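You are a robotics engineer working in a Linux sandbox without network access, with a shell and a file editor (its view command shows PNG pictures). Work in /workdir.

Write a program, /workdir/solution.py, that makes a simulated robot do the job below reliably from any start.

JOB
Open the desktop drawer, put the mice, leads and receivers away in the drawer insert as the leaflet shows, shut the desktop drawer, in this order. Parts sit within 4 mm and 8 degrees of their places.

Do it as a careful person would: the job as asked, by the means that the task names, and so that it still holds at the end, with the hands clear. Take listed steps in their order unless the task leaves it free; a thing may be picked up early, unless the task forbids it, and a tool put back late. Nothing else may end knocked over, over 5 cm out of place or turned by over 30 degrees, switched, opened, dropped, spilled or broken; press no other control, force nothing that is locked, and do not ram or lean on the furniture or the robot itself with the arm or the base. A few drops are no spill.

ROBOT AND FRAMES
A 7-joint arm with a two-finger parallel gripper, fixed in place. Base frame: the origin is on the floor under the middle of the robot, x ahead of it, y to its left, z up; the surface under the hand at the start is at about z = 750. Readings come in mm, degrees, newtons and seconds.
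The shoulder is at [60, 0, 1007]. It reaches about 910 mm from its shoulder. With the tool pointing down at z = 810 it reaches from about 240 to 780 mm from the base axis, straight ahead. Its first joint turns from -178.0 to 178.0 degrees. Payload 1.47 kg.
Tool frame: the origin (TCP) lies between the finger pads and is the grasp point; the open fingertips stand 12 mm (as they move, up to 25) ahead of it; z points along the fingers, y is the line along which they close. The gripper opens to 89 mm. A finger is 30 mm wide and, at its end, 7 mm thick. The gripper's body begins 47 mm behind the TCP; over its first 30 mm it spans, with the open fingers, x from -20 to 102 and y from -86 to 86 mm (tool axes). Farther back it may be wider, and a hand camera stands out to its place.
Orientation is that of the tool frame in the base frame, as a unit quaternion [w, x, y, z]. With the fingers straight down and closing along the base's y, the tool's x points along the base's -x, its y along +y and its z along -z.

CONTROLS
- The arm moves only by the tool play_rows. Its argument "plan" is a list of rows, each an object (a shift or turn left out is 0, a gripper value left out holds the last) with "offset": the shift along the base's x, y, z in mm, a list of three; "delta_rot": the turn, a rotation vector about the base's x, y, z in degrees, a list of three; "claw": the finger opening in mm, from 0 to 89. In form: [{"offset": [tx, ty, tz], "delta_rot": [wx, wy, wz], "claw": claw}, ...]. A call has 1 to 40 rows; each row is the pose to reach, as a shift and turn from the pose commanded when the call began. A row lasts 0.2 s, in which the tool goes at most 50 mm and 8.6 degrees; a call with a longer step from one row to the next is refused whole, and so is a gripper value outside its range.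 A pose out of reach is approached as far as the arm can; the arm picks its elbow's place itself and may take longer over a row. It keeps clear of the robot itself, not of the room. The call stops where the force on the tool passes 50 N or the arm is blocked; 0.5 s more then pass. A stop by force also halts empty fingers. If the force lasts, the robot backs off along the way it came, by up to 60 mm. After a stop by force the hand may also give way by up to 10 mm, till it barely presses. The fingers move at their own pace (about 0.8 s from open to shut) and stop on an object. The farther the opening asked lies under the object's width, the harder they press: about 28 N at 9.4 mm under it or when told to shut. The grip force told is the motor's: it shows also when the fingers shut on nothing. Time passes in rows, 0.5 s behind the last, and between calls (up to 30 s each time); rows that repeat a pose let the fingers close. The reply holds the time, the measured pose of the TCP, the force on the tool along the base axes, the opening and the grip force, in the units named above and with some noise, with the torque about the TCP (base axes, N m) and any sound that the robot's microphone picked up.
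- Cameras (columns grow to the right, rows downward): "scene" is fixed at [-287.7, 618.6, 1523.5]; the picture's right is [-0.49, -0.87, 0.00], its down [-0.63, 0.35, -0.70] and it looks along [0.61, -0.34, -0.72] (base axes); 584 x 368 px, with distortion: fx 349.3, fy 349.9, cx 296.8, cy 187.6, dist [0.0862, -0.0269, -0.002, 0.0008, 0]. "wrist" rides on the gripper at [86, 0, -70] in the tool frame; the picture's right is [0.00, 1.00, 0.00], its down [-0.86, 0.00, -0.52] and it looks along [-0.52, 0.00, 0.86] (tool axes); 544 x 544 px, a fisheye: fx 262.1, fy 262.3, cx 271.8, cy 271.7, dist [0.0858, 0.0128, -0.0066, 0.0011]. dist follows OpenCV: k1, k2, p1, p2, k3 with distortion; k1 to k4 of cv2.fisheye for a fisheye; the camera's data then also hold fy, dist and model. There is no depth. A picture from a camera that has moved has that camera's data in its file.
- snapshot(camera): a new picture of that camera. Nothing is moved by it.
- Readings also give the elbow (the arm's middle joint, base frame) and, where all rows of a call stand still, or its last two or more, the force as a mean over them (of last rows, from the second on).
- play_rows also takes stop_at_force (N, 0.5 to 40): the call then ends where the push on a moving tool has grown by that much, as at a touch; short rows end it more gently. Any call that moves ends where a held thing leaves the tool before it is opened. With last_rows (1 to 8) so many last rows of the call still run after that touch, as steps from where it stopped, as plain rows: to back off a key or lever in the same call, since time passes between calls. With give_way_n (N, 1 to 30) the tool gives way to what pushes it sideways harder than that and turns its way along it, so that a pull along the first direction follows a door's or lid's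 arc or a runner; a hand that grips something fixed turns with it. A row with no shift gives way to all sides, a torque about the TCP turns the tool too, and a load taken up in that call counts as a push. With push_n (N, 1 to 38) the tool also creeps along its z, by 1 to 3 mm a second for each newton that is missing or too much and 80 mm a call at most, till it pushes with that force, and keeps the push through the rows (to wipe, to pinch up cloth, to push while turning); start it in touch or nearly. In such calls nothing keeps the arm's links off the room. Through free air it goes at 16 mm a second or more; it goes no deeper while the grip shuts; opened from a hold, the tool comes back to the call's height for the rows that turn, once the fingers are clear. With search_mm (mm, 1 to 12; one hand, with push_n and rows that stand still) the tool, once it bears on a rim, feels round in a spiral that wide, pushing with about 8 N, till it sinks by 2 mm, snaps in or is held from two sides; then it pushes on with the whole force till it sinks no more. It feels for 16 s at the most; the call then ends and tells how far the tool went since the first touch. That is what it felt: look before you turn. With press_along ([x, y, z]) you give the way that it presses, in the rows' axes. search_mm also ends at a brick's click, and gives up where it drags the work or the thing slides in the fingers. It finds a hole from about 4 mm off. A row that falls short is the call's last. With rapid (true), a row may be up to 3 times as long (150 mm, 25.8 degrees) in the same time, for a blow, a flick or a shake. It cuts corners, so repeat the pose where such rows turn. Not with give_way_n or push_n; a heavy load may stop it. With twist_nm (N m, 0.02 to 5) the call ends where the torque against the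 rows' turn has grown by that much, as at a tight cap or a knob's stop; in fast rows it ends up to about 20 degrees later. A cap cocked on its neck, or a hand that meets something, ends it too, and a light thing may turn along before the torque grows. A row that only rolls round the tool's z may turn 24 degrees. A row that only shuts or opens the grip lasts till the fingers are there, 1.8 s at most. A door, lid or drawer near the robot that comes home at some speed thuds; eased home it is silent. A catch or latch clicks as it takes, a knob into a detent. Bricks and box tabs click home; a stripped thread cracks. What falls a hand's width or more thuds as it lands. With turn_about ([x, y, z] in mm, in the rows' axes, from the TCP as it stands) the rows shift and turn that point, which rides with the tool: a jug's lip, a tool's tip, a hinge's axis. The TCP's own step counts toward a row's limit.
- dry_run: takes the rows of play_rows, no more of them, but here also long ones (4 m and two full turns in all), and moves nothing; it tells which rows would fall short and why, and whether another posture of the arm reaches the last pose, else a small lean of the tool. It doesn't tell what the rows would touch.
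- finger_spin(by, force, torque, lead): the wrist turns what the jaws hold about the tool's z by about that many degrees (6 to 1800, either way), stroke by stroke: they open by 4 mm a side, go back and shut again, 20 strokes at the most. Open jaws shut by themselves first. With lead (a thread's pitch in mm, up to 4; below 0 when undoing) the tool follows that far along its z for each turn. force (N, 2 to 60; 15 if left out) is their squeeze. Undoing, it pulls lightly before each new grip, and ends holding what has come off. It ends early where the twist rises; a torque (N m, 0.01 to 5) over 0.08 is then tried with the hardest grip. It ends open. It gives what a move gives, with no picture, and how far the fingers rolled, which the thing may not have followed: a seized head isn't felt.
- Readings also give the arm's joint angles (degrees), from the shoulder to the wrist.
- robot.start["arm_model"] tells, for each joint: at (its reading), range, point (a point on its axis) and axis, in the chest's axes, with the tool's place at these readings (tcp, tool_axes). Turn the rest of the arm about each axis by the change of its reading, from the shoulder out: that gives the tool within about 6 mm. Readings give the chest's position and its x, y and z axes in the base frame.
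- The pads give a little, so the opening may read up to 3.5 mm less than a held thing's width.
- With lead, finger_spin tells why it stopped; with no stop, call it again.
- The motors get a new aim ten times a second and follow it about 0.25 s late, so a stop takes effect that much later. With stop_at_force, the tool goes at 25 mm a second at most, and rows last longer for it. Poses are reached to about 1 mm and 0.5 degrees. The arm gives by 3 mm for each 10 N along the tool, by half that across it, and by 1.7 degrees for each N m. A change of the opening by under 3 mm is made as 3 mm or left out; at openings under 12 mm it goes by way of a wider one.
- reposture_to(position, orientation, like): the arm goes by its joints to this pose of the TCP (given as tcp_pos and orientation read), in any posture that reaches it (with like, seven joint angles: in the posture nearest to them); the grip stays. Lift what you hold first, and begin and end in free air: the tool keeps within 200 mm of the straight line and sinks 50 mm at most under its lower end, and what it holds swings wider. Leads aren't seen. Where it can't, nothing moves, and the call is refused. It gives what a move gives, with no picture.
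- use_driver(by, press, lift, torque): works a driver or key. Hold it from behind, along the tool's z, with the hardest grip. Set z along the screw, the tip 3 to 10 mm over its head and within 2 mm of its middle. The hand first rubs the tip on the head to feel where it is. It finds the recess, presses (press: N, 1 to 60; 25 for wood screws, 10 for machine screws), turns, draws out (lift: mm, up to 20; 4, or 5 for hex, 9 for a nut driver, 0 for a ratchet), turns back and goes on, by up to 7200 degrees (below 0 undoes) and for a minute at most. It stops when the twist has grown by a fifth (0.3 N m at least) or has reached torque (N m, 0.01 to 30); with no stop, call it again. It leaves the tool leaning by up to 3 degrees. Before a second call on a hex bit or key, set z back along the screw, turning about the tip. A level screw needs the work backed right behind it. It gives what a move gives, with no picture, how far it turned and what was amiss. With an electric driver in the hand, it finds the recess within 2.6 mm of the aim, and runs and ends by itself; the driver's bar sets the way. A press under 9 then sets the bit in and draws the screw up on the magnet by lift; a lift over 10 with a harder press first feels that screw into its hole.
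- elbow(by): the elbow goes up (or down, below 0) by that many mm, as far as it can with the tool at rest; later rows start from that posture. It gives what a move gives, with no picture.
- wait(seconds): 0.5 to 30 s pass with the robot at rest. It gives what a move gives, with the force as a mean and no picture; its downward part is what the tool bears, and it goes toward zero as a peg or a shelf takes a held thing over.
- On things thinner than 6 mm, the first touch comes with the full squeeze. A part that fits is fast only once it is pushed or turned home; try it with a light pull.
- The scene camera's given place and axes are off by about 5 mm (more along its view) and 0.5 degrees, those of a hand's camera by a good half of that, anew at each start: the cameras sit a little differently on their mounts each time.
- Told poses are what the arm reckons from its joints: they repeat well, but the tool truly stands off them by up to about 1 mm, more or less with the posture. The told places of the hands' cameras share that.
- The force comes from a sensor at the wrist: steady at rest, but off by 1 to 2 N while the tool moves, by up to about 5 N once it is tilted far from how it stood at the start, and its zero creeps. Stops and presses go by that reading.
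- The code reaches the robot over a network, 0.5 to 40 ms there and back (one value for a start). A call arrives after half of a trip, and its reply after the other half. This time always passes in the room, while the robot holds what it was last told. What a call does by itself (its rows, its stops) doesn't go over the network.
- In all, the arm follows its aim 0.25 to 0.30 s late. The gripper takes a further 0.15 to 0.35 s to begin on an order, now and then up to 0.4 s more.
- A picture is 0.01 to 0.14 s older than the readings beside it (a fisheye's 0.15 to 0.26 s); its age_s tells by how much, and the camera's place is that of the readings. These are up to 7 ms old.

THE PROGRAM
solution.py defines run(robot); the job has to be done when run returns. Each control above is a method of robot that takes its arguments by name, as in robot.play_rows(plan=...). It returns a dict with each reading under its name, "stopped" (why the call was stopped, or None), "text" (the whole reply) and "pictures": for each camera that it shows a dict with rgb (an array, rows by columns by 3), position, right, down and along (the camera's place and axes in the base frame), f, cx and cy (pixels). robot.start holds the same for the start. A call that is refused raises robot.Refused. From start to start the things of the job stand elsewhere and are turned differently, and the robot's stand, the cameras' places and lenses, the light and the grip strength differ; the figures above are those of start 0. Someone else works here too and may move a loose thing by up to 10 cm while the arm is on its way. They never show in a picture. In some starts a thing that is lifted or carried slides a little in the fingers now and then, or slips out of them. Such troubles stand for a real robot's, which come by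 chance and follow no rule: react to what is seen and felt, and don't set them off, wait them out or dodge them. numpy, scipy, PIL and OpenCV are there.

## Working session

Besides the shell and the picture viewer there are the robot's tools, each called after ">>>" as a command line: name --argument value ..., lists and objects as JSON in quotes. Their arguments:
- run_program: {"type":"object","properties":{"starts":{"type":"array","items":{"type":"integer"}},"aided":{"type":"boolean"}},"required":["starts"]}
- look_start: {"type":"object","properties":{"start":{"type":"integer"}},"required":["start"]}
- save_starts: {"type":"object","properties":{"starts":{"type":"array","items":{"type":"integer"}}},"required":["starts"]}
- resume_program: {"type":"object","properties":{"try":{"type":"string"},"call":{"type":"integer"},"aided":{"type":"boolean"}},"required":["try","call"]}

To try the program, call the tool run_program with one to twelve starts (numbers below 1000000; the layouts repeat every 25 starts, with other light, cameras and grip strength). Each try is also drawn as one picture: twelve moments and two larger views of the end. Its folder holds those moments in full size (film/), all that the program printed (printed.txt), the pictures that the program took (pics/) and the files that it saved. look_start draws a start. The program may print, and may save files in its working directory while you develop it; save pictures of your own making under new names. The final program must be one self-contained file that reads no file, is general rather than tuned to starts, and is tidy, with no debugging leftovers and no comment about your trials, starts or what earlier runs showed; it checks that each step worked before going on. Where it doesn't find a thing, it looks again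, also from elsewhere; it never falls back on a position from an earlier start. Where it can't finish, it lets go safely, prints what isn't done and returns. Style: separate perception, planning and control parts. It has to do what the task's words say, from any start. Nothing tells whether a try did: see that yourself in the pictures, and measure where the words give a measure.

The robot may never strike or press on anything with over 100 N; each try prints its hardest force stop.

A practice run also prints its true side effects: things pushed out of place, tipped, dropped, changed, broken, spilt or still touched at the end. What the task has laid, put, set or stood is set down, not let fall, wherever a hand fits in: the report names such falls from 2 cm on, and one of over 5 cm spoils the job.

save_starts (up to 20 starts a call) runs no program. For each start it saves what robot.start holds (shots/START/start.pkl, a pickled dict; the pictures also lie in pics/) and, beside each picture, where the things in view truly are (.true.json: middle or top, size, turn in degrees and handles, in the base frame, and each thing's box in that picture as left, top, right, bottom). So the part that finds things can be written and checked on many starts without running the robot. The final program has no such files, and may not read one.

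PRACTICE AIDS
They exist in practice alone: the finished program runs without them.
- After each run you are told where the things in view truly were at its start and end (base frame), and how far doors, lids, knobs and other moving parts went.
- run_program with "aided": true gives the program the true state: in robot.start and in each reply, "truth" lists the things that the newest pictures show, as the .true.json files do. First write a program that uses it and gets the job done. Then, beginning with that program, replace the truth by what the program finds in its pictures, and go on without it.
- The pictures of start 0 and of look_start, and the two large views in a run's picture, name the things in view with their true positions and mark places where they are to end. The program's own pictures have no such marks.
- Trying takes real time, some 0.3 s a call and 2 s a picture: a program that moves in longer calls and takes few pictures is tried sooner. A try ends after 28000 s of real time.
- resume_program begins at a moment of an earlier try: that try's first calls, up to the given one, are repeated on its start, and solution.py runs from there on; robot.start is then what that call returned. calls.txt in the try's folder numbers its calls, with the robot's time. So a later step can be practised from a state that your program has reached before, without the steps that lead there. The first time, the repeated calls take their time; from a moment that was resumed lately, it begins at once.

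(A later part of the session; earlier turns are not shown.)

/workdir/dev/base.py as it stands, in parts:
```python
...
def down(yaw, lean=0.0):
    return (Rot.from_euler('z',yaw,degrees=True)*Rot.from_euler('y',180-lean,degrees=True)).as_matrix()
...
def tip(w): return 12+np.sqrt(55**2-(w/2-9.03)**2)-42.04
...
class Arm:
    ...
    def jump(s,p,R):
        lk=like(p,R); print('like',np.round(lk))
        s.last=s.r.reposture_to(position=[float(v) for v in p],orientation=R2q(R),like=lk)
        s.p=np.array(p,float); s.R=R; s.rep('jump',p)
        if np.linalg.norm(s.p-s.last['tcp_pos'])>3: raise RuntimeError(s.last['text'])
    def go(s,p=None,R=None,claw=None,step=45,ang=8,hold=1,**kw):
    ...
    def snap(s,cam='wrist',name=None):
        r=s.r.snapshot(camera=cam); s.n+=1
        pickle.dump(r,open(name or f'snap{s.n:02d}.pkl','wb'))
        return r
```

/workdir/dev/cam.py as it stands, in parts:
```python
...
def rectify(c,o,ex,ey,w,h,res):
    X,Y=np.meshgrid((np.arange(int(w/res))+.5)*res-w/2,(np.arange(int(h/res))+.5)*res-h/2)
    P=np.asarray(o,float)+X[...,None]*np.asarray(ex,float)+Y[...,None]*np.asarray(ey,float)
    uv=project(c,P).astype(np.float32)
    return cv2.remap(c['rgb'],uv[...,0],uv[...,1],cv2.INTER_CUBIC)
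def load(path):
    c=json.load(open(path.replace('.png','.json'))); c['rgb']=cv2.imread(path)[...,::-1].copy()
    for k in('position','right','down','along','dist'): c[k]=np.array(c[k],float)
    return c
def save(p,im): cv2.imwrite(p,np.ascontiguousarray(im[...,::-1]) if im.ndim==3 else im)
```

View /workdir/v/a.png

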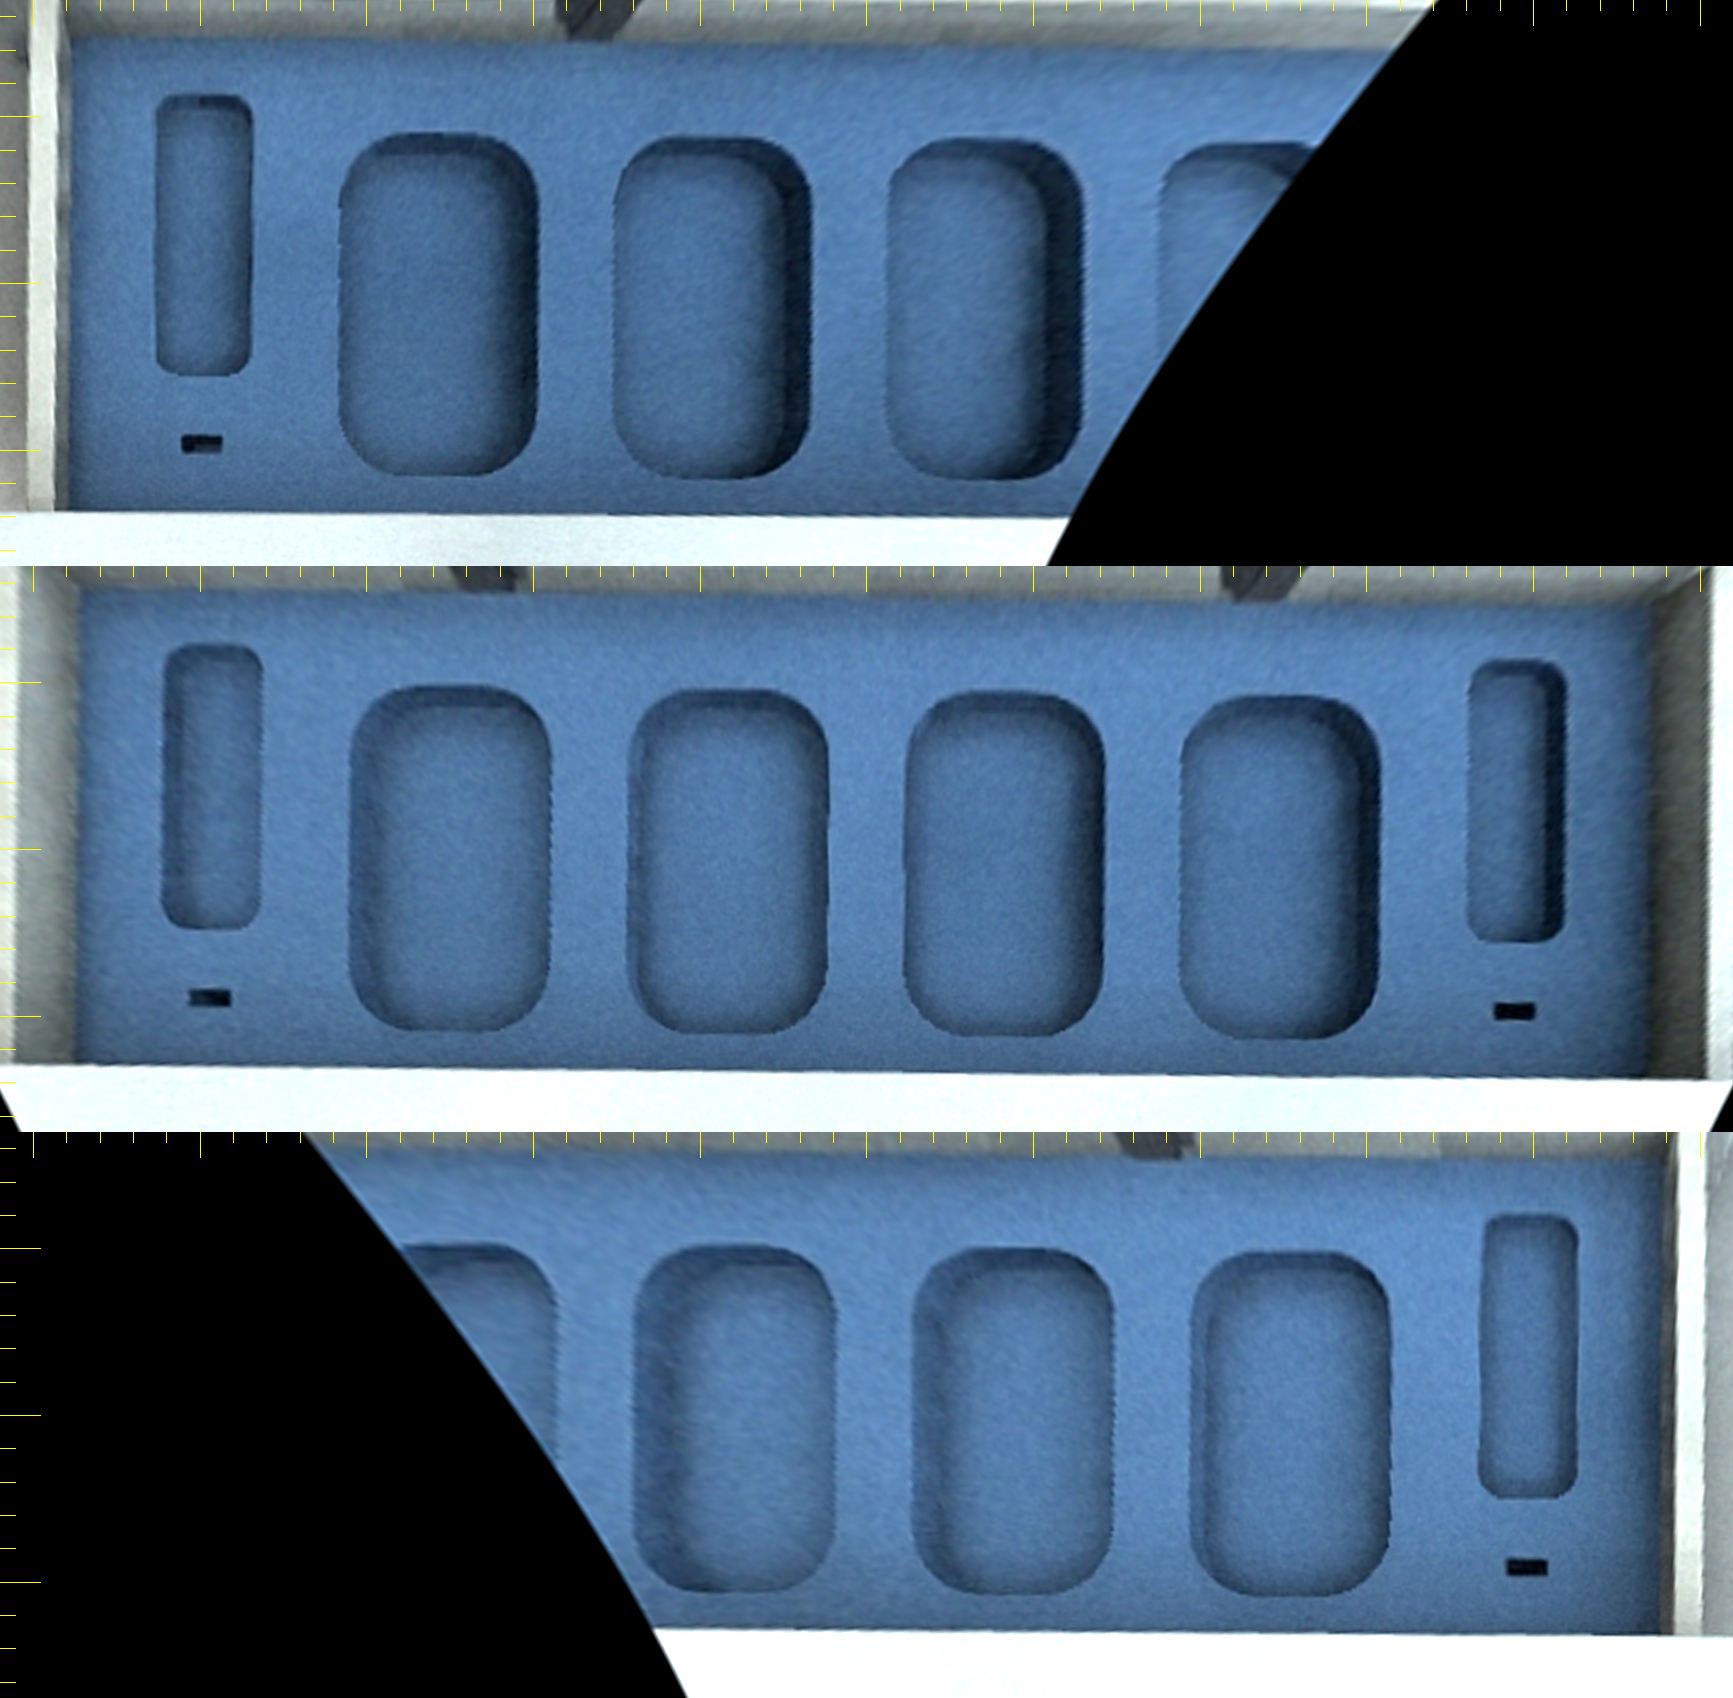

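View /workdir/v/b.png

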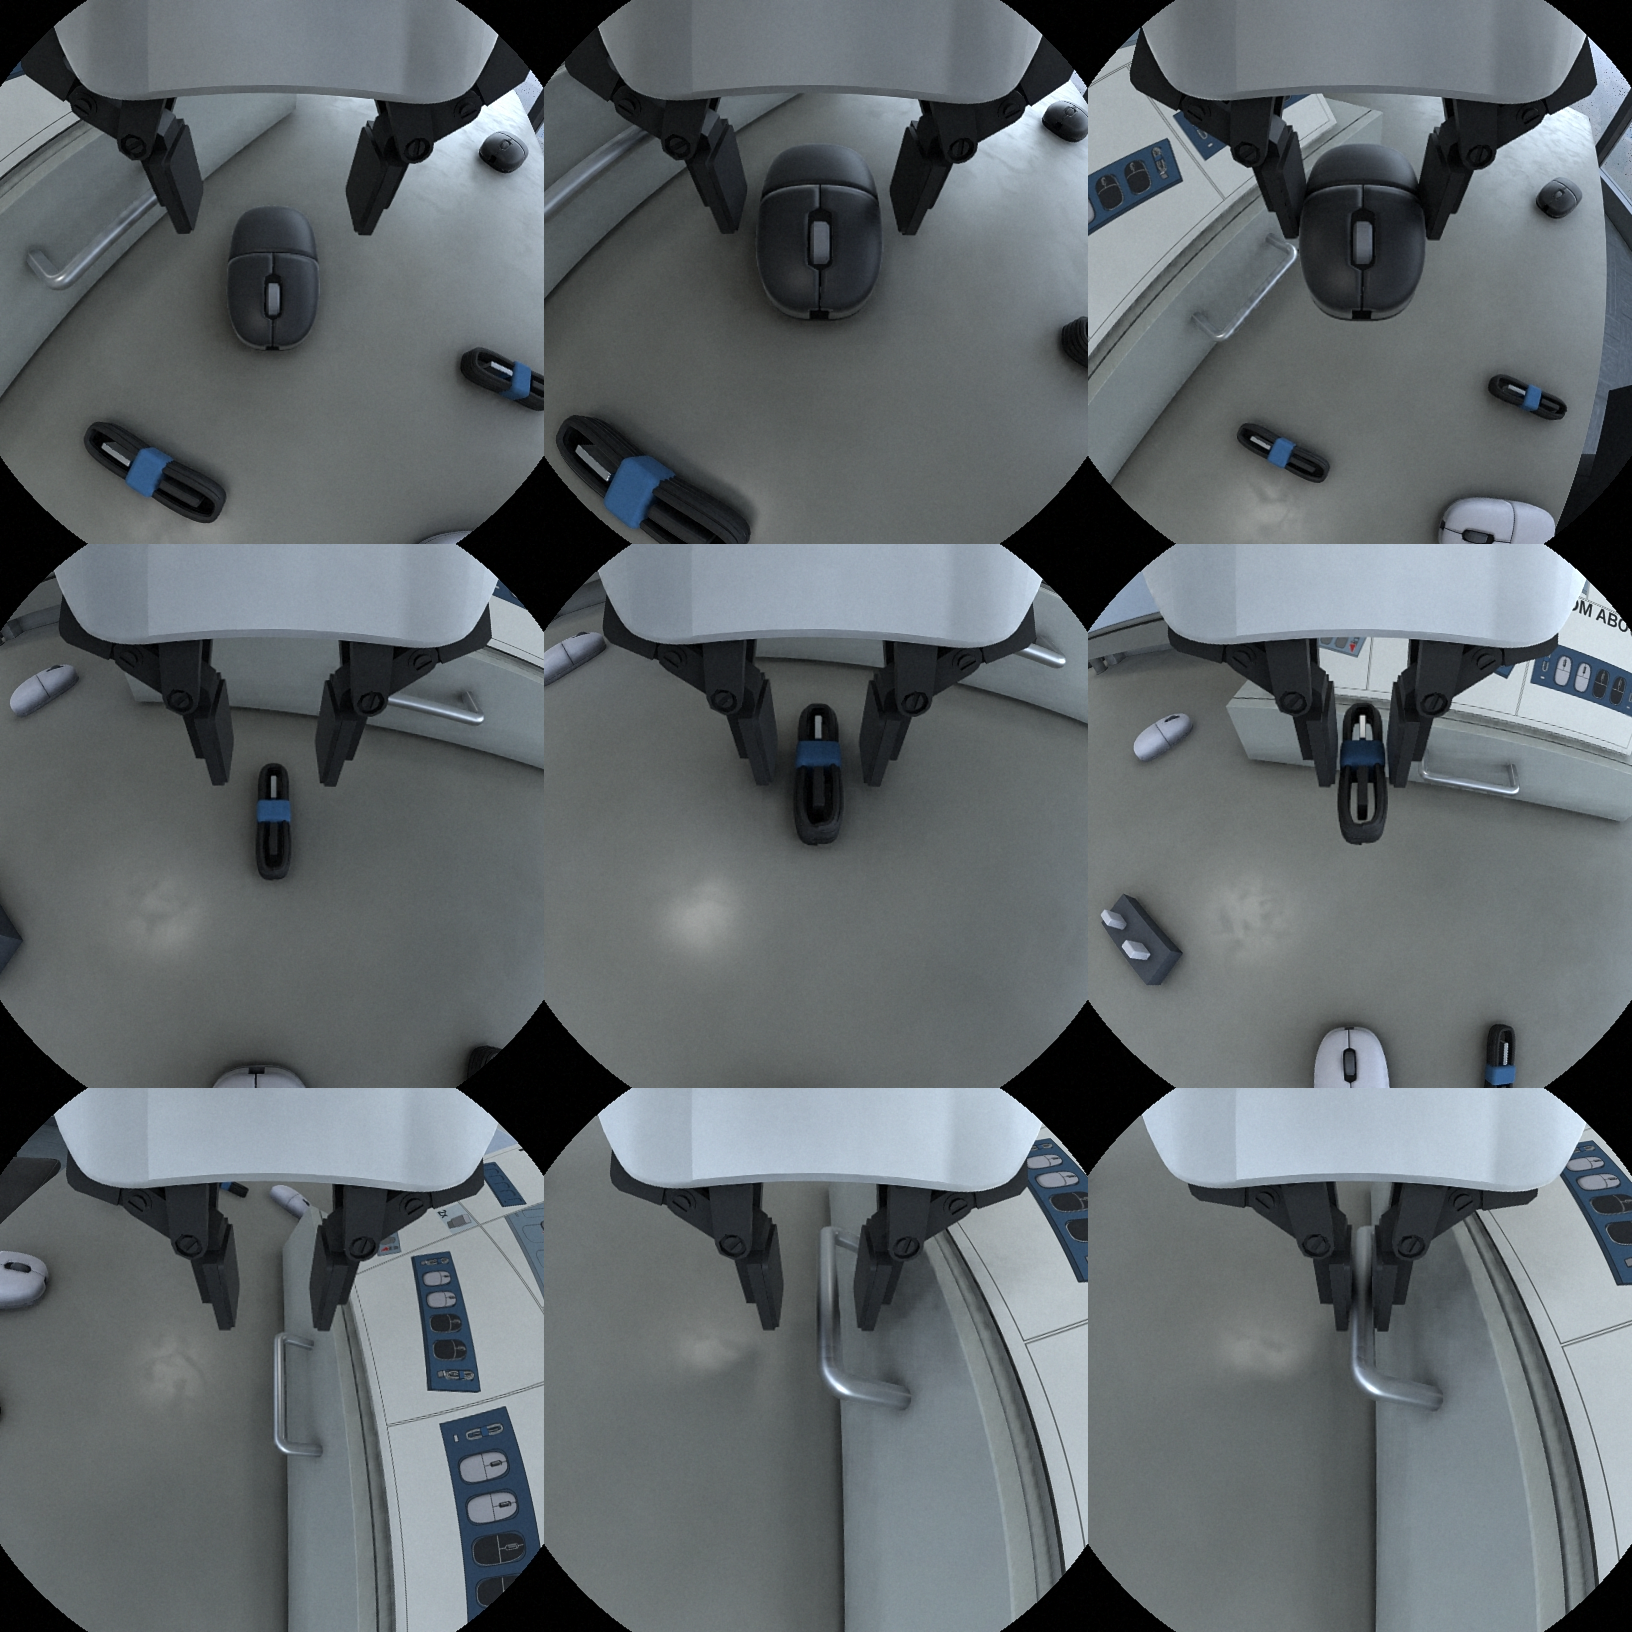

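```bash
cd /workdir; python3 - <<'E'
import sys; sys.path.insert(0,'dev')
from cam import *
from base import *
import glob
fs=sorted(glob.glob('runs/007_start17/snap*.pkl'))
rs=[pickle.load(open(f,'rb')) for f in fs]
print(rs[0].keys(), rs[0]['text'])
sc=[r for r in rs if 'scene' in r['pictures']]
ks=[0,45,90,90,90,90,90,135,180,225,270,315]
out=[]
res=.6
for r,kk in zip(sc,ks):
    if kk%90: continue
    c=s=r['pictures']['scene']; p=s['position']+s['along']*330+s['down']*60
    z=s['down']; x=Rot.from_rotvec(z*np.radians(kk)).apply(s['right']); R=np.stack([x,np.cross(z,x),z],1)
    k=0 if abs(R[:,0]@c['right'])>abs(R[:,1]@c['right']) else 1
    im=rectify(c,p-R[:,2]*100,R[:,k],R[:,2],280,280,res)
    im=(255*(im/255.)**.7).astype('u1')
    for U in range(-140,141,10): cv2.line(im,(int((U+140)/res),0),(int((U+140)/res),6 if U%50 else 15),(255,255,0),1)
    for z in range(-240,41,10): cv2.line(im,(0,int((z+240)/res)),(6 if z%50 else 15,int((z+240)/res)),(255,255,0),1)
    cv2.drawMarker(im,(int(140/res),int(240/res)),(255,0,0),0,10)
    out.append(im)
save('v/g1.png',np.vstack([np.hstack([out[0],out[6],out[7]]),np.hstack(out[1:2]+out[3:5])]))
w=[r['pictures']['wrist']['rgb'] for r in rs if 'wrist' in r['pictures']]
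save('v/g2.png',np.hstack([cv2.resize(w[k][0:400,60:480],None,fx=1.5,fy=1.5,interpolation=cv2.INTER_CUBIC) for k in (0,1,3)]))
E
```

```text
dict_keys(['stopped', 'text', 'taken', 'truth', 'pictures']) taken
```

View /workdir/v/g1.png

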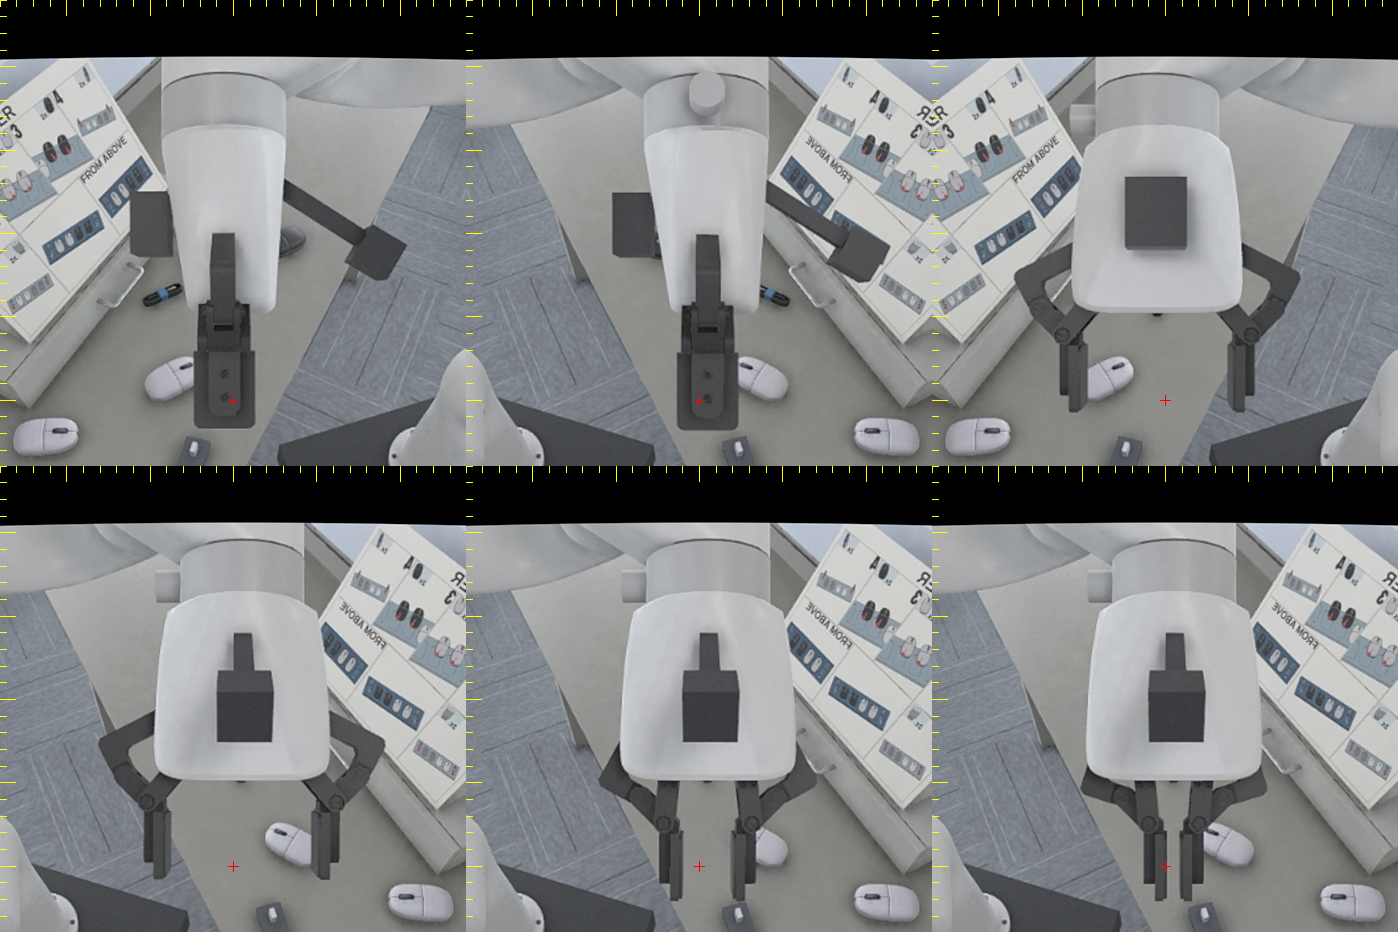

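View /workdir/v/g2.png

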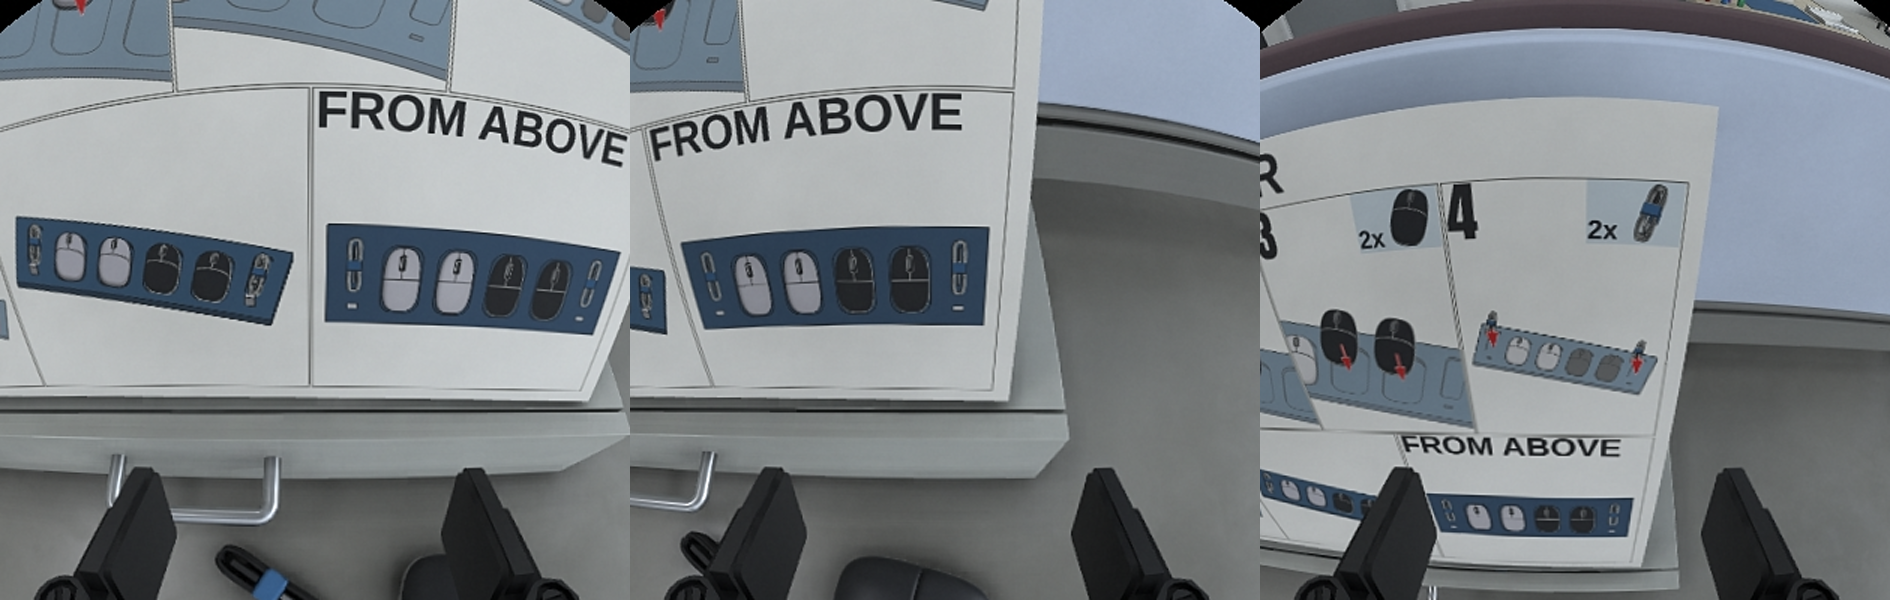

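```bash
cd /workdir; python3 - <<'E'
import sys; sys.path.insert(0,'dev')
from cam import *
import glob
fs=sorted(glob.glob('runs/007_start17/snap*.pkl'))
w=[pickle.load(open(f,'rb'))['pictures']['wrist']['rgb'] for f in fs[:5]]
def cr(k,x,y): 
    im=cv2.resize(w[k][y-30:y+30,x-20:x+20],None,fx=8,fy=8,interpolation=cv2.INTER_LANCZOS4)
    return np.clip(im*1.5,0,255).astype('u1')
save('v/g2.png',np.hstack([cr(0,297,180),cr(1,280,182),cr(0,232,184),cr(3,321,142)]))
E
```

```text
(no output)
```

View /workdir/v/g2.png

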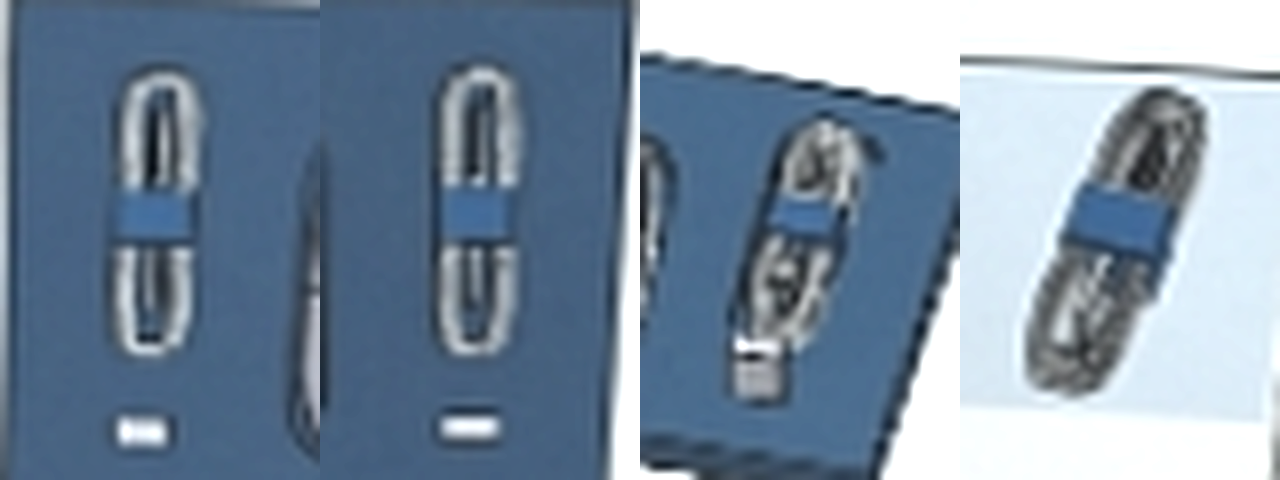

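```bash
cd /workdir
cat > dev/ex4.py <<'E'
def run(robot):
    A=Arm(robot)
    a=np.array([-1.,0,0]);u=np.array([0,-1.,0]);c=np.array([673.,20,0]);hy=0
    W=lambda U,Aa,z:c+u*U+a*Aa+np.array([0,0,z])
    def tr(n):
        print('   TRUTH',[(t['centre'],t['yaw'],t['tilt'],t['foot_top_z']) for t in A.snap()['truth'] if n in t['name']])
    def move(n,xy,yaw,w,tipz,to,toyaw,lean,z0=750):
        R=down(yaw,lean); R2=down(toyaw,lean)
        g=np.array([*xy,z0+tipz])-R[:,2]*tip(w)
        A.jump(g+[0,0,120],R); A.go(claw=w+14,hold=3); tr(n)
        A.go(g+[0,0,40]); A.snap()
        A.go(g,step=20)
        A.go(claw=w-12,hold=4); print(A.last['grasp_force']); A.snap()
        A.go(g+[0,0,30],step=10); tr(n)
        A.go(g+[0,0,130])
        g2=np.array([*to[:2],777+tipz])-R2[:,2]*tip(w)
        A.jump(g2+[0,0,110],R2)
        A.go(g2+[0,0,25]); tr(n)
        A.go(g2+[0,0,3],step=10); A.snap()
        A.go(g2-[0,0,14],step=2,stop_at_force=4); print('DEPTH',g2[2]-A.last['tcp_pos'][2]); tr(n)
        A.go(claw=w+10,hold=4); 
        A.go(A.p+[0,0,40],step=20); tr(n)
        A.go(A.p+[0,0,80])
    move('white t',[312,84],-76+90+180,56,12,W(-126,136,0),180,-8)
    move('black',[347,-348],-24+90,56,12,W(42,136,0),0,0)
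    move('lead',[334,-34],94+90,26,8,W(198,115,0),0,0)
    move('white r',[383,330],-110+90+180,16,21,W(-198,179,0),180,0,759)
E
cat dev/base.py dev/ex4.py > solution.py
```

```text
(no output)
```

>>> resume_program --try "006_start22" --call 59 --aided true

```text
start 22: the program ran to its end; ended at 191 s after 88 calls; force stops 0; side effects: none; picture: runs/008_start22/film.png
truly, at the start (base frame, mm): desktop drawer middle [673.0, 20.0, 780.0], slid to 0.0 (shut 0.0, open 165.0); white travel mouse middle [312.0, 84.0, 766.0], turned -76.0 degrees; white travel mouse middle [639.0, 454.0, 766.0], turned -123.0 degrees; black travel mouse middle [510.0, -20.0, 766.0], turned 32.0 degrees; black travel mouse middle [347.0, -348.0, 766.0], turned -24.0 degrees; tied lead middle [500.0, 113.0, 758.0], turned 100.0 degrees; white receiver middle [383.0, 330.0, 775.0], turned -110.0 degrees; tied lead middle [334.0, -34.0, 758.0], turned 94.0 degrees; white receiver middle [367.0, 289.0, 775.0], turned -110.0 degrees; leaflet middle [736.0, 33.0, 971.0], turned -90.0 degrees; receiver stand middle [375.0, 310.0, 760.0], turned -110.0 degrees
truly, at the end (base frame, mm): desktop drawer middle [508.0, 20.0, 780.0], slid to 164.5 (shut 0.0, open 165.0); white travel mouse middle [538.0, 146.0, 784.0], turned -90.0 degrees; white travel mouse middle [639.0, 454.0, 766.0], turned -123.0 degrees; black travel mouse middle [473.0, -349.0, 766.0], turned -179.0 degrees; black travel mouse middle [539.0, -22.0, 784.0], turned -87.0 degrees; tied lead middle [505.0, 420.0, 758.0], turned -100.0 degrees; white receiver middle [493.0, 218.0, 782.0], turned -90.0 degrees; tied lead middle [559.0, -179.0, 779.0], turned -90.0 degrees; white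 receiver middle [367.0, 289.0, 775.0], turned -110.0 degrees; receiver stand middle [375.0, 309.0, 760.0], turned -110.0 degrees; drawer insert middle [542.0, 20.0, 769.0], turned -90.0 degrees; leaflet middle [736.0, 33.0, 971.0], turned -90.0 degrees
truly, parts that move: desktop drawer slides from 0 (shut) to 165 (open) mm: 0 at the start, 0 to 165 on the way, 164.5 at the end
7] None F [-0.3, -0.3, 0.4] w 15.8 j [36.3, 13.7, 9.3, 129.6, -3.8, 37.0, 68.5] t 177.6
27.7
go [383. 330. 835.] -> [382.8, 329.9, 835.0] None F [-0.1, -0.3, 0.3] w 15.8 j [36.0, 9.8, 9.7, 128.8, -2.6, 41.8, 67.6] t 179.0
   TRUTH [([382.0, 330.0, 806.0], -110.0, 1, [789.0, 823.0]), ([367.0, 289.0, 775.0], -110.0, 0, [759.0, 792.0])]
go [383. 330. 935.] -> [382.7, 330.4, 935.0] None F [-0.2, -0.5, 0.2] w 15.8 j [35.4, 0.6, 10.3, 121.7, -0.2, 57.9, 65.9] t 180.3
like [ 27.   5.   0. 117.   0.  58.  27.]
jump [494. 218. 933.] -> [494.7, 217.5, 932.6] None F [-0.4, -0.3, 0.6] w 15.8 j [24.6, 5.0, 2.0, 116.9, 0.0, 58.0, 26.8] t 182.0
go [494. 218. 848.] -> [493.7, 217.2, 848.0] None F [-0.2, -0.5, 0.4] w 15.8 j [24.5, 11.9, 2.2, 123.3, -0.4, 44.7, 27.0] t 183.1
   TRUTH [([493.0, 217.0, 817.0], -90.0, 0, [800.0, 834.0]), ([367.0, 289.0, 775.0], -110.0, 0, [759.0, 792.0])]
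go [494. 218. 826.] -> [494.1, 217.7, 826.2] None F [-0.4, -0.6, 0.6] w 15.8 j [24.5, 14.4, 2.1, 124.1, -0.6, 41.4, 27.1] t 184.5
go [494. 218. 809.] -> [494.1, 218.1, 813.6] stopped in row 9: the force on the tool changed by as much as was asked; the commanded pose now lies on the row's line, as far along as the tool got F [-0.3, -0.5, 1.1] w 15.8 j [24.5, 15.9, 2.2, 124.4, -0.7, 39.5, 27.3] t 186.8
t: 186.8
tcp_pos: [494.1, 218.1, 813.6]
orientation: [-0.002, 1.0, -0.002, 0.001]
force: [-0.3, -0.5, 1.1]
torque: [0.06, -0.04, 0.0]
gripper_width: 15.8
grasp_force: 27.8
joint angles: [24.5, 15.9, 2.2, 124.4, -0.7, 39.5, 27.3]
elbow: [177.9, 56.1, 1274.1]
joints allow a turn about the tool's z of: [190.0, -240.0]
chest position: [-0.1, -0.1, 1007.1]
chest axes: [[1.0, 0.0, 0.0], [0.0, 1.0, 0.0], [0.0, 0.0, 1.0]]
stopped in row 9: the force on the tool changed by as much as was asked; the commanded pose now lies on the row's line, as far along as the tool got
DEPTH 9.350354608785665
   TRUTH [([493.0, 218.0, 783.0], -90.0, 0, [766.0, 799.0]), ([367.0, 289.0, 775.0], -110.0, 0, [759.0, 792.0])]
go [494.1 218.1 813.6] -> [494.2, 218.1, 813.6] None F [-0.2, -0.6, 0.4] w 25.9 j [24.5, 15.9, 2.2, 124.4, -0.7, 39.5, 27.3] t 188.8
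go [494.1 218.1 853.6] -> [494.0, 217.9, 853.9] None F [-0.2, -0.6, 0.5] w 25.9 j [24.3, 11.4, 2.4, 122.9, -0.4, 45.6, 27.1] t 189.9
   TRUTH [([493.0, 218.0, 782.0], -90.0, 0, [766.0, 799.0]), ([367.0, 289.0, 775.0], -110.0, 0, [759.0, 792.0])]
go [494.1 218.1 933.6] -> [493.8, 217.9, 934.0] None F [-0.2, -0.4, 0.6] w 25.9 j [24.0, 4.8, 2.6, 117.0, -0.1, 58.1, 26.9] t 191.1
```

```bash
cd /workdir; grep -v "^chest\|^elbow\|^joint\|^t:\|^tcp\|^orien\|^force\|^torq\|^grip\|^grasp\|^stopped\|^like" runs/008_start22/printed.txt | sed 's/stopped in row.*got/STOP/; s/None //' | head -58 | cut -c1-200;  python3 - <<'E'
import cv2,glob,numpy as np,pickle
fs=sorted(glob.glob('runs/008_start22/snap*.pkl'))
ims=[pickle.load(open(f,'rb'))['pictures']['wrist']['rgb'][130:470,100:440,::-1] for f in fs]
print(len(ims))
cv2.imwrite('v/a.png',np.vstack([np.hstack([ims[i*8+k] for k in (1,3,4,5,7)]) for i in range(4)]))
E
```

```text
jump [309.1  83.3 903.4] -> [309.1, 83.3, 903.2] F [0.0, -0.1, -0.2] w 88.9 j [18.2, -47.9, 0.8, 168.1, -0.1, 51.8, 5.0] t 100.0
go [309.1  83.3 903.4] -> [309.1, 83.3, 903.2] F [0.2, -0.1, -0.1] w 69.8 j [18.2, -47.8, 0.8, 168.1, -0.1, 51.8, 5.0] t 101.7
   TRUTH [([312.0, 84.0, 766.0], -76.0, 0, [750.0, 782.0]), ([639.0, 454.0, 766.0], -123.0, 0, [750.0, 782.0])]
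go [309.1  83.3 823.4] -> [308.9, 83.0, 823.8] F [0.1, -0.1, 0.0] w 69.8 j [17.9, -33.7, 1.2, 175.7, -0.1, 30.0, 5.1] t 102.9
go [309.1  83.3 783.4] -> [308.6, 83.6, 783.0] F [0.1, 0.1, -0.5] w 69.8 j [17.5, -20.9, 1.8, 177.3, -0.4, 15.7, 5.6] t 104.1
go [309.1  83.3 783.4] -> [308.5, 83.7, 783.8] F [0.3, 0.0, 0.0] w 56.2 j [17.5, -21.3, 1.8, 177.3, -0.4, 16.1, 5.7] t 106.2
27.8
go [309.1  83.3 813.4] -> [308.7, 82.8, 813.7] F [0.0, -0.1, -0.7] w 56.2 j [17.8, -30.9, 1.3, 176.4, 0.0, 26.6, 5.2] t 107.6
   TRUTH [([312.0, 84.0, 796.0], -76.0, 0, [779.0, 812.0]), ([639.0, 454.0, 766.0], -123.0, 0, [750.0, 782.0])]
go [309.1  83.3 913.4] -> [308.5, 83.0, 913.2] F [0.0, -0.1, -0.7] w 56.2 j [17.9, -48.9, 1.1, 166.9, 0.2, 54.1, 4.7] t 109.0
jump [534.  146.  920.4] -> [534.2, 145.9, 920.3] F [-0.1, -0.3, -0.7] w 56.2 j [18.1, 2.9, -0.1, 123.8, -3.5, 45.8, 20.0] t 110.7
go [534.  146.  835.4] -> [533.7, 146.0, 835.7] F [0.1, -0.2, -0.7] w 56.2 j [17.9, 11.3, -0.2, 128.9, -4.7, 32.2, 21.8] t 111.8
   TRUTH [([538.0, 146.0, 818.0], -91.0, 0, [802.0, 834.0]), ([639.0, 454.0, 766.0], -123.0, 0, [750.0, 782.0])]
go [534.  146.  813.4] -> [534.1, 146.0, 813.3] F [-0.2, -0.1, -0.6] w 56.2 j [18.0, 14.3, -0.3, 129.5, -5.1, 28.7, 22.2] t 113.2
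go [534.  146.  796.4] -> [534.4, 146.1, 801.5] STOP F [0.0, -0.2, 0.3] w 56.2 j [18.0, 15.9, -0.4, 129.6, -5.3, 27.0, 22.4] t 115.4
DEPTH 8.874921637549278
   TRUTH [([538.0, 146.0, 784.0], -91.0, 0, [768.0, 800.0]), ([639.0, 454.0, 766.0], -123.0, 0, [750.0, 782.0])]
go [534.4 146.1 801.5] -> [534.4, 146.2, 801.5] F [-0.2, -0.1, 0.3] w 66.2 j [18.0, 15.9, -0.4, 129.6, -5.3, 26.9, 22.4] t 117.3
go [534.4 146.1 841.5] -> [533.8, 146.1, 841.5] F [-0.1, -0.2, 0.1] w 66.2 j [17.8, 10.6, 0.0, 128.7, -4.6, 33.1, 21.7] t 118.5
   TRUTH [([538.0, 146.0, 784.0], -91.0, 0, [768.0, 800.0]), ([639.0, 454.0, 766.0], -123.0, 0, [750.0, 782.0])]
go [534.4 146.1 921.5] -> [534.2, 146.2, 921.8] F [-0.2, -0.3, 0.1] w 66.2 j [17.6, 2.7, 0.4, 123.7, -3.6, 45.9, 20.5] t 119.6
jump [ 347.  -348.   903.6] -> [347.3, -347.0, 903.9] F [0.1, -0.2, 0.3] w 66.2 j [-17.3, 0.9, -33.2, 127.0, 0.5, 52.2, 63.3] t 122.5
go [ 347.  -348.   903.6] -> [346.8, -348.6, 903.9] F [0.0, -0.3, 0.4] w 70.6 j [-17.3, 1.1, -33.3, 126.9, 0.6, 52.2, 63.1] t 124.6
   TRUTH [([473.0, -349.0, 766.0], -179.0, 0, [750.0, 782.0]), ([347.0, -348.0, 766.0], -24.0, 0, [750.0, 782.0])]
go [ 347.  -348.   823.6] -> [346.6, -348.6, 823.7] F [0.1, -0.4, 0.4] w 70.6 j [-18.7, 11.0, -31.9, 131.5, 8.9, 39.5, 57.0] t 125.7
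go [ 347.  -348.   783.6] -> [346.8, -348.1, 783.5] F [0.1, -0.3, 0.2] w 70.6 j [-20.6, 17.0, -29.3, 132.3, 14.8, 33.7, 52.9] t 126.9
go [ 347.  -348.   783.6] -> [346.8, -348.1, 783.6] F [-0.2, -0.3, 0.5] w 56.2 j [-20.6, 17.0, -29.3, 132.3, 14.8, 33.6, 52.9] t 129.0
27.9
go [ 347.  -348.   813.6] -> [346.8, -348.4, 813.6] F [0.1, -0.3, -0.5] w 56.2 j [-18.9, 12.5, -31.5, 131.7, 10.4, 38.0, 56.0] t 130.4
   TRUTH [([473.0, -349.0, 766.0], -179.0, 0, [750.0, 782.0]), ([347.0, -348.0, 796.0], -24.0, 0, [780.0, 812.0])]
go [ 347.  -348.   913.6] -> [347.1, -348.0, 913.9] F [-0.1, -0.4, -0.4] w 56.2 j [-16.7, 0.1, -33.7, 126.1, -0.1, 53.9, 63.7] t 131.8
jump [537.  -22.  920.6] -> [536.4, -21.7, 920.6] F [-0.2, -0.3, -0.4] w 56.2 j [21.3, 4.6, -24.4, 120.0, 2.2, 55.8, 175.5] t 134.7
go [537.  -22.  835.6] -> [536.6, -22.2, 835.4] stopped in row 3: the held thing left the tool; the commanded pose is now the measured one F [-0.2, -0.4, 0.4] w 43.6 j [20.0, 13.1, -23.2, 125.4, 7.5, 
   TRUTH [([473.0, -349.0, 766.0], -179.0, 0, [750.0, 782.0]), ([539.0, -21.0, 784.0], -88.0, 0, [768.0, 800.0])]
go [537.  -22.  813.6] -> [538.3, -21.3, 816.7] F [-1.0, 1.0, 5.6] w 43.9 j [19.3, 15.6, -22.3, 125.8, 9.6, 39.9, 170.1] t 137.2
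go [537.  -22.  796.6] -> [538.1, -21.5, 816.7] STOP F [0.4, 0.3, 1.8] w 43.6 j [19.3, 15.4, -22.3, 126.2, 9.8, 39.4, 169.9] t 138.3
DEPTH -6.115014769977961
   TRUTH [([473.0, -349.0, 766.0], -179.0, 0, [750.0, 782.0]), ([540.0, -21.0, 784.0], -88.0, 0, [768.0, 800.0])]
go [538.1 -21.5 816.7] -> [536.8, -21.7, 816.1] F [-0.1, -0.4, 0.4] w 65.5 j [19.4, 15.6, -22.4, 126.0, 9.4, 39.9, 170.2] t 140.5
go [538.1 -21.5 856.7] -> [537.0, -22.0, 856.7] F [-0.4, -0.3, 0.3] w 65.5 j [20.4, 10.7, -23.6, 124.3, 6.2, 45.9, 172.5] t 141.7
   TRUTH [([473.0, -349.0, 766.0], -179.0, 0, [750.0, 782.0]), ([539.0, -22.0, 784.0], -87.0, 0, [768.0, 800.0])]
go [538.1 -21.5 936.7] -> [537.1, -21.9, 935.9] F [-0.2, -0.4, 0.3] w 65.5 j [21.0, 3.5, -24.2, 118.5, 1.9, 58.2, 175.6] t 142.8
jump [334.  -34.  902.8] -> [334.0, -33.9, 902.7] F [-0.1, -0.3, 0.3] w 65.5 j [-6.6, -35.6, -0.4, 159.4, -0.2, 56.1, -10.8] t 147.2
go [334.  -34.  902.8] -> [334.0, -33.9, 902.7] F [-0.1, -0.4, 0.3] w 39.6 j [-6.6, -35.6, -0.5, 159.4, -0.2, 56.1, -10.8] t 148.9
   TRUTH [([505.0, 420.0, 758.0], -100.0, 0, [750.0, 767.0]), ([334.0, -34.0, 758.0], 94.0, 0, [750.0, 767.0])]
go [334.  -34.  822.8] -> [333.5, -33.9, 822.8] F [-0.4, -0.6, 0.4] w 39.6 j [-6.5, -23.4, -0.7, 166.5, -0.3, 37.0, -10.8] t 150.1
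go [334.  -34.  782.8] -> [333.7, -33.9, 782.6] F [-0.3, -0.5, 0.3] w 39.6 j [-6.4, -13.8, -0.8, 168.1, -0.3, 25.7, -10.9] t 151.3
go [334.  -34.  782.8] -> [333.7, -33.8, 782.5] F [-0.3, -0.5, 0.4] w 25.9 j [-6.4, -13.8, -0.8, 168.1, -0.3, 25.7, -10.9] t 153.4
27.7
go [334.  -34.  812.8] -> [333.5, -34.0, 812.8] F [-0.2, -0.5, 0.1] w 25.9 j [-6.4, -21.3, -0.8, 167.0, -0.4, 34.3, -10.8] t 154.8
   TRUTH [([505.0, 420.0, 758.0], -100.0, 0, [750.0, 767.0]), ([334.0, -34.0, 789.0], 94.0, 0, [781.0, 798.0])]
go [334.  -34.  912.8] -> [333.7, -33.7, 912.8] F [-0.3, -0.6, 0.2] w 25.9 j [-6.3, -36.5, -0.7, 158.2, -0.4, 58.3, -10.6] t 156.1
jump [ 558.  -178.   919.8] -> [557.8, -177.6, 919.3] F [-0.4, -0.3, 0.2] w 25.9 j [-16.2, 13.7, -3.8, 107.8, 1.0, 58.6, 159.4] t 160.2
go [ 558.  -178.   834.8] -> [557.9, -178.5, 834.9] F [-0.1, -0.6, 0.4] w 25.9 j [-18.6, 20.6, -1.2, 113.2, 0.6, 46.3, 159.7] t 161.3
   TRUTH [([505.0, 420.0, 758.0], -100.0, 0, [750.0, 767.0]), ([558.0, -179.0, 811.0], -90.0, 0, [803.0, 820.0])]
go [ 558.  -178.   812.8] -> [558.1, -178.1, 812.1] F [-0.3, -0.5, 0.3] w 25.9 j [-18.4, 23.0, -1.4, 113.9, 0.7, 43.2, 159.6] t 162.7
go [ 558.  -178.   795.8] -> [558.2, -178.1, 803.1] STOP F [-0.2, -0.7, 1.0] w 25.9 j [-18.3, 24.0, -1.5, 114.1, 0.8, 42.0, 159.5] t 164.6
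DEPTH 6.716531972045004
32
```

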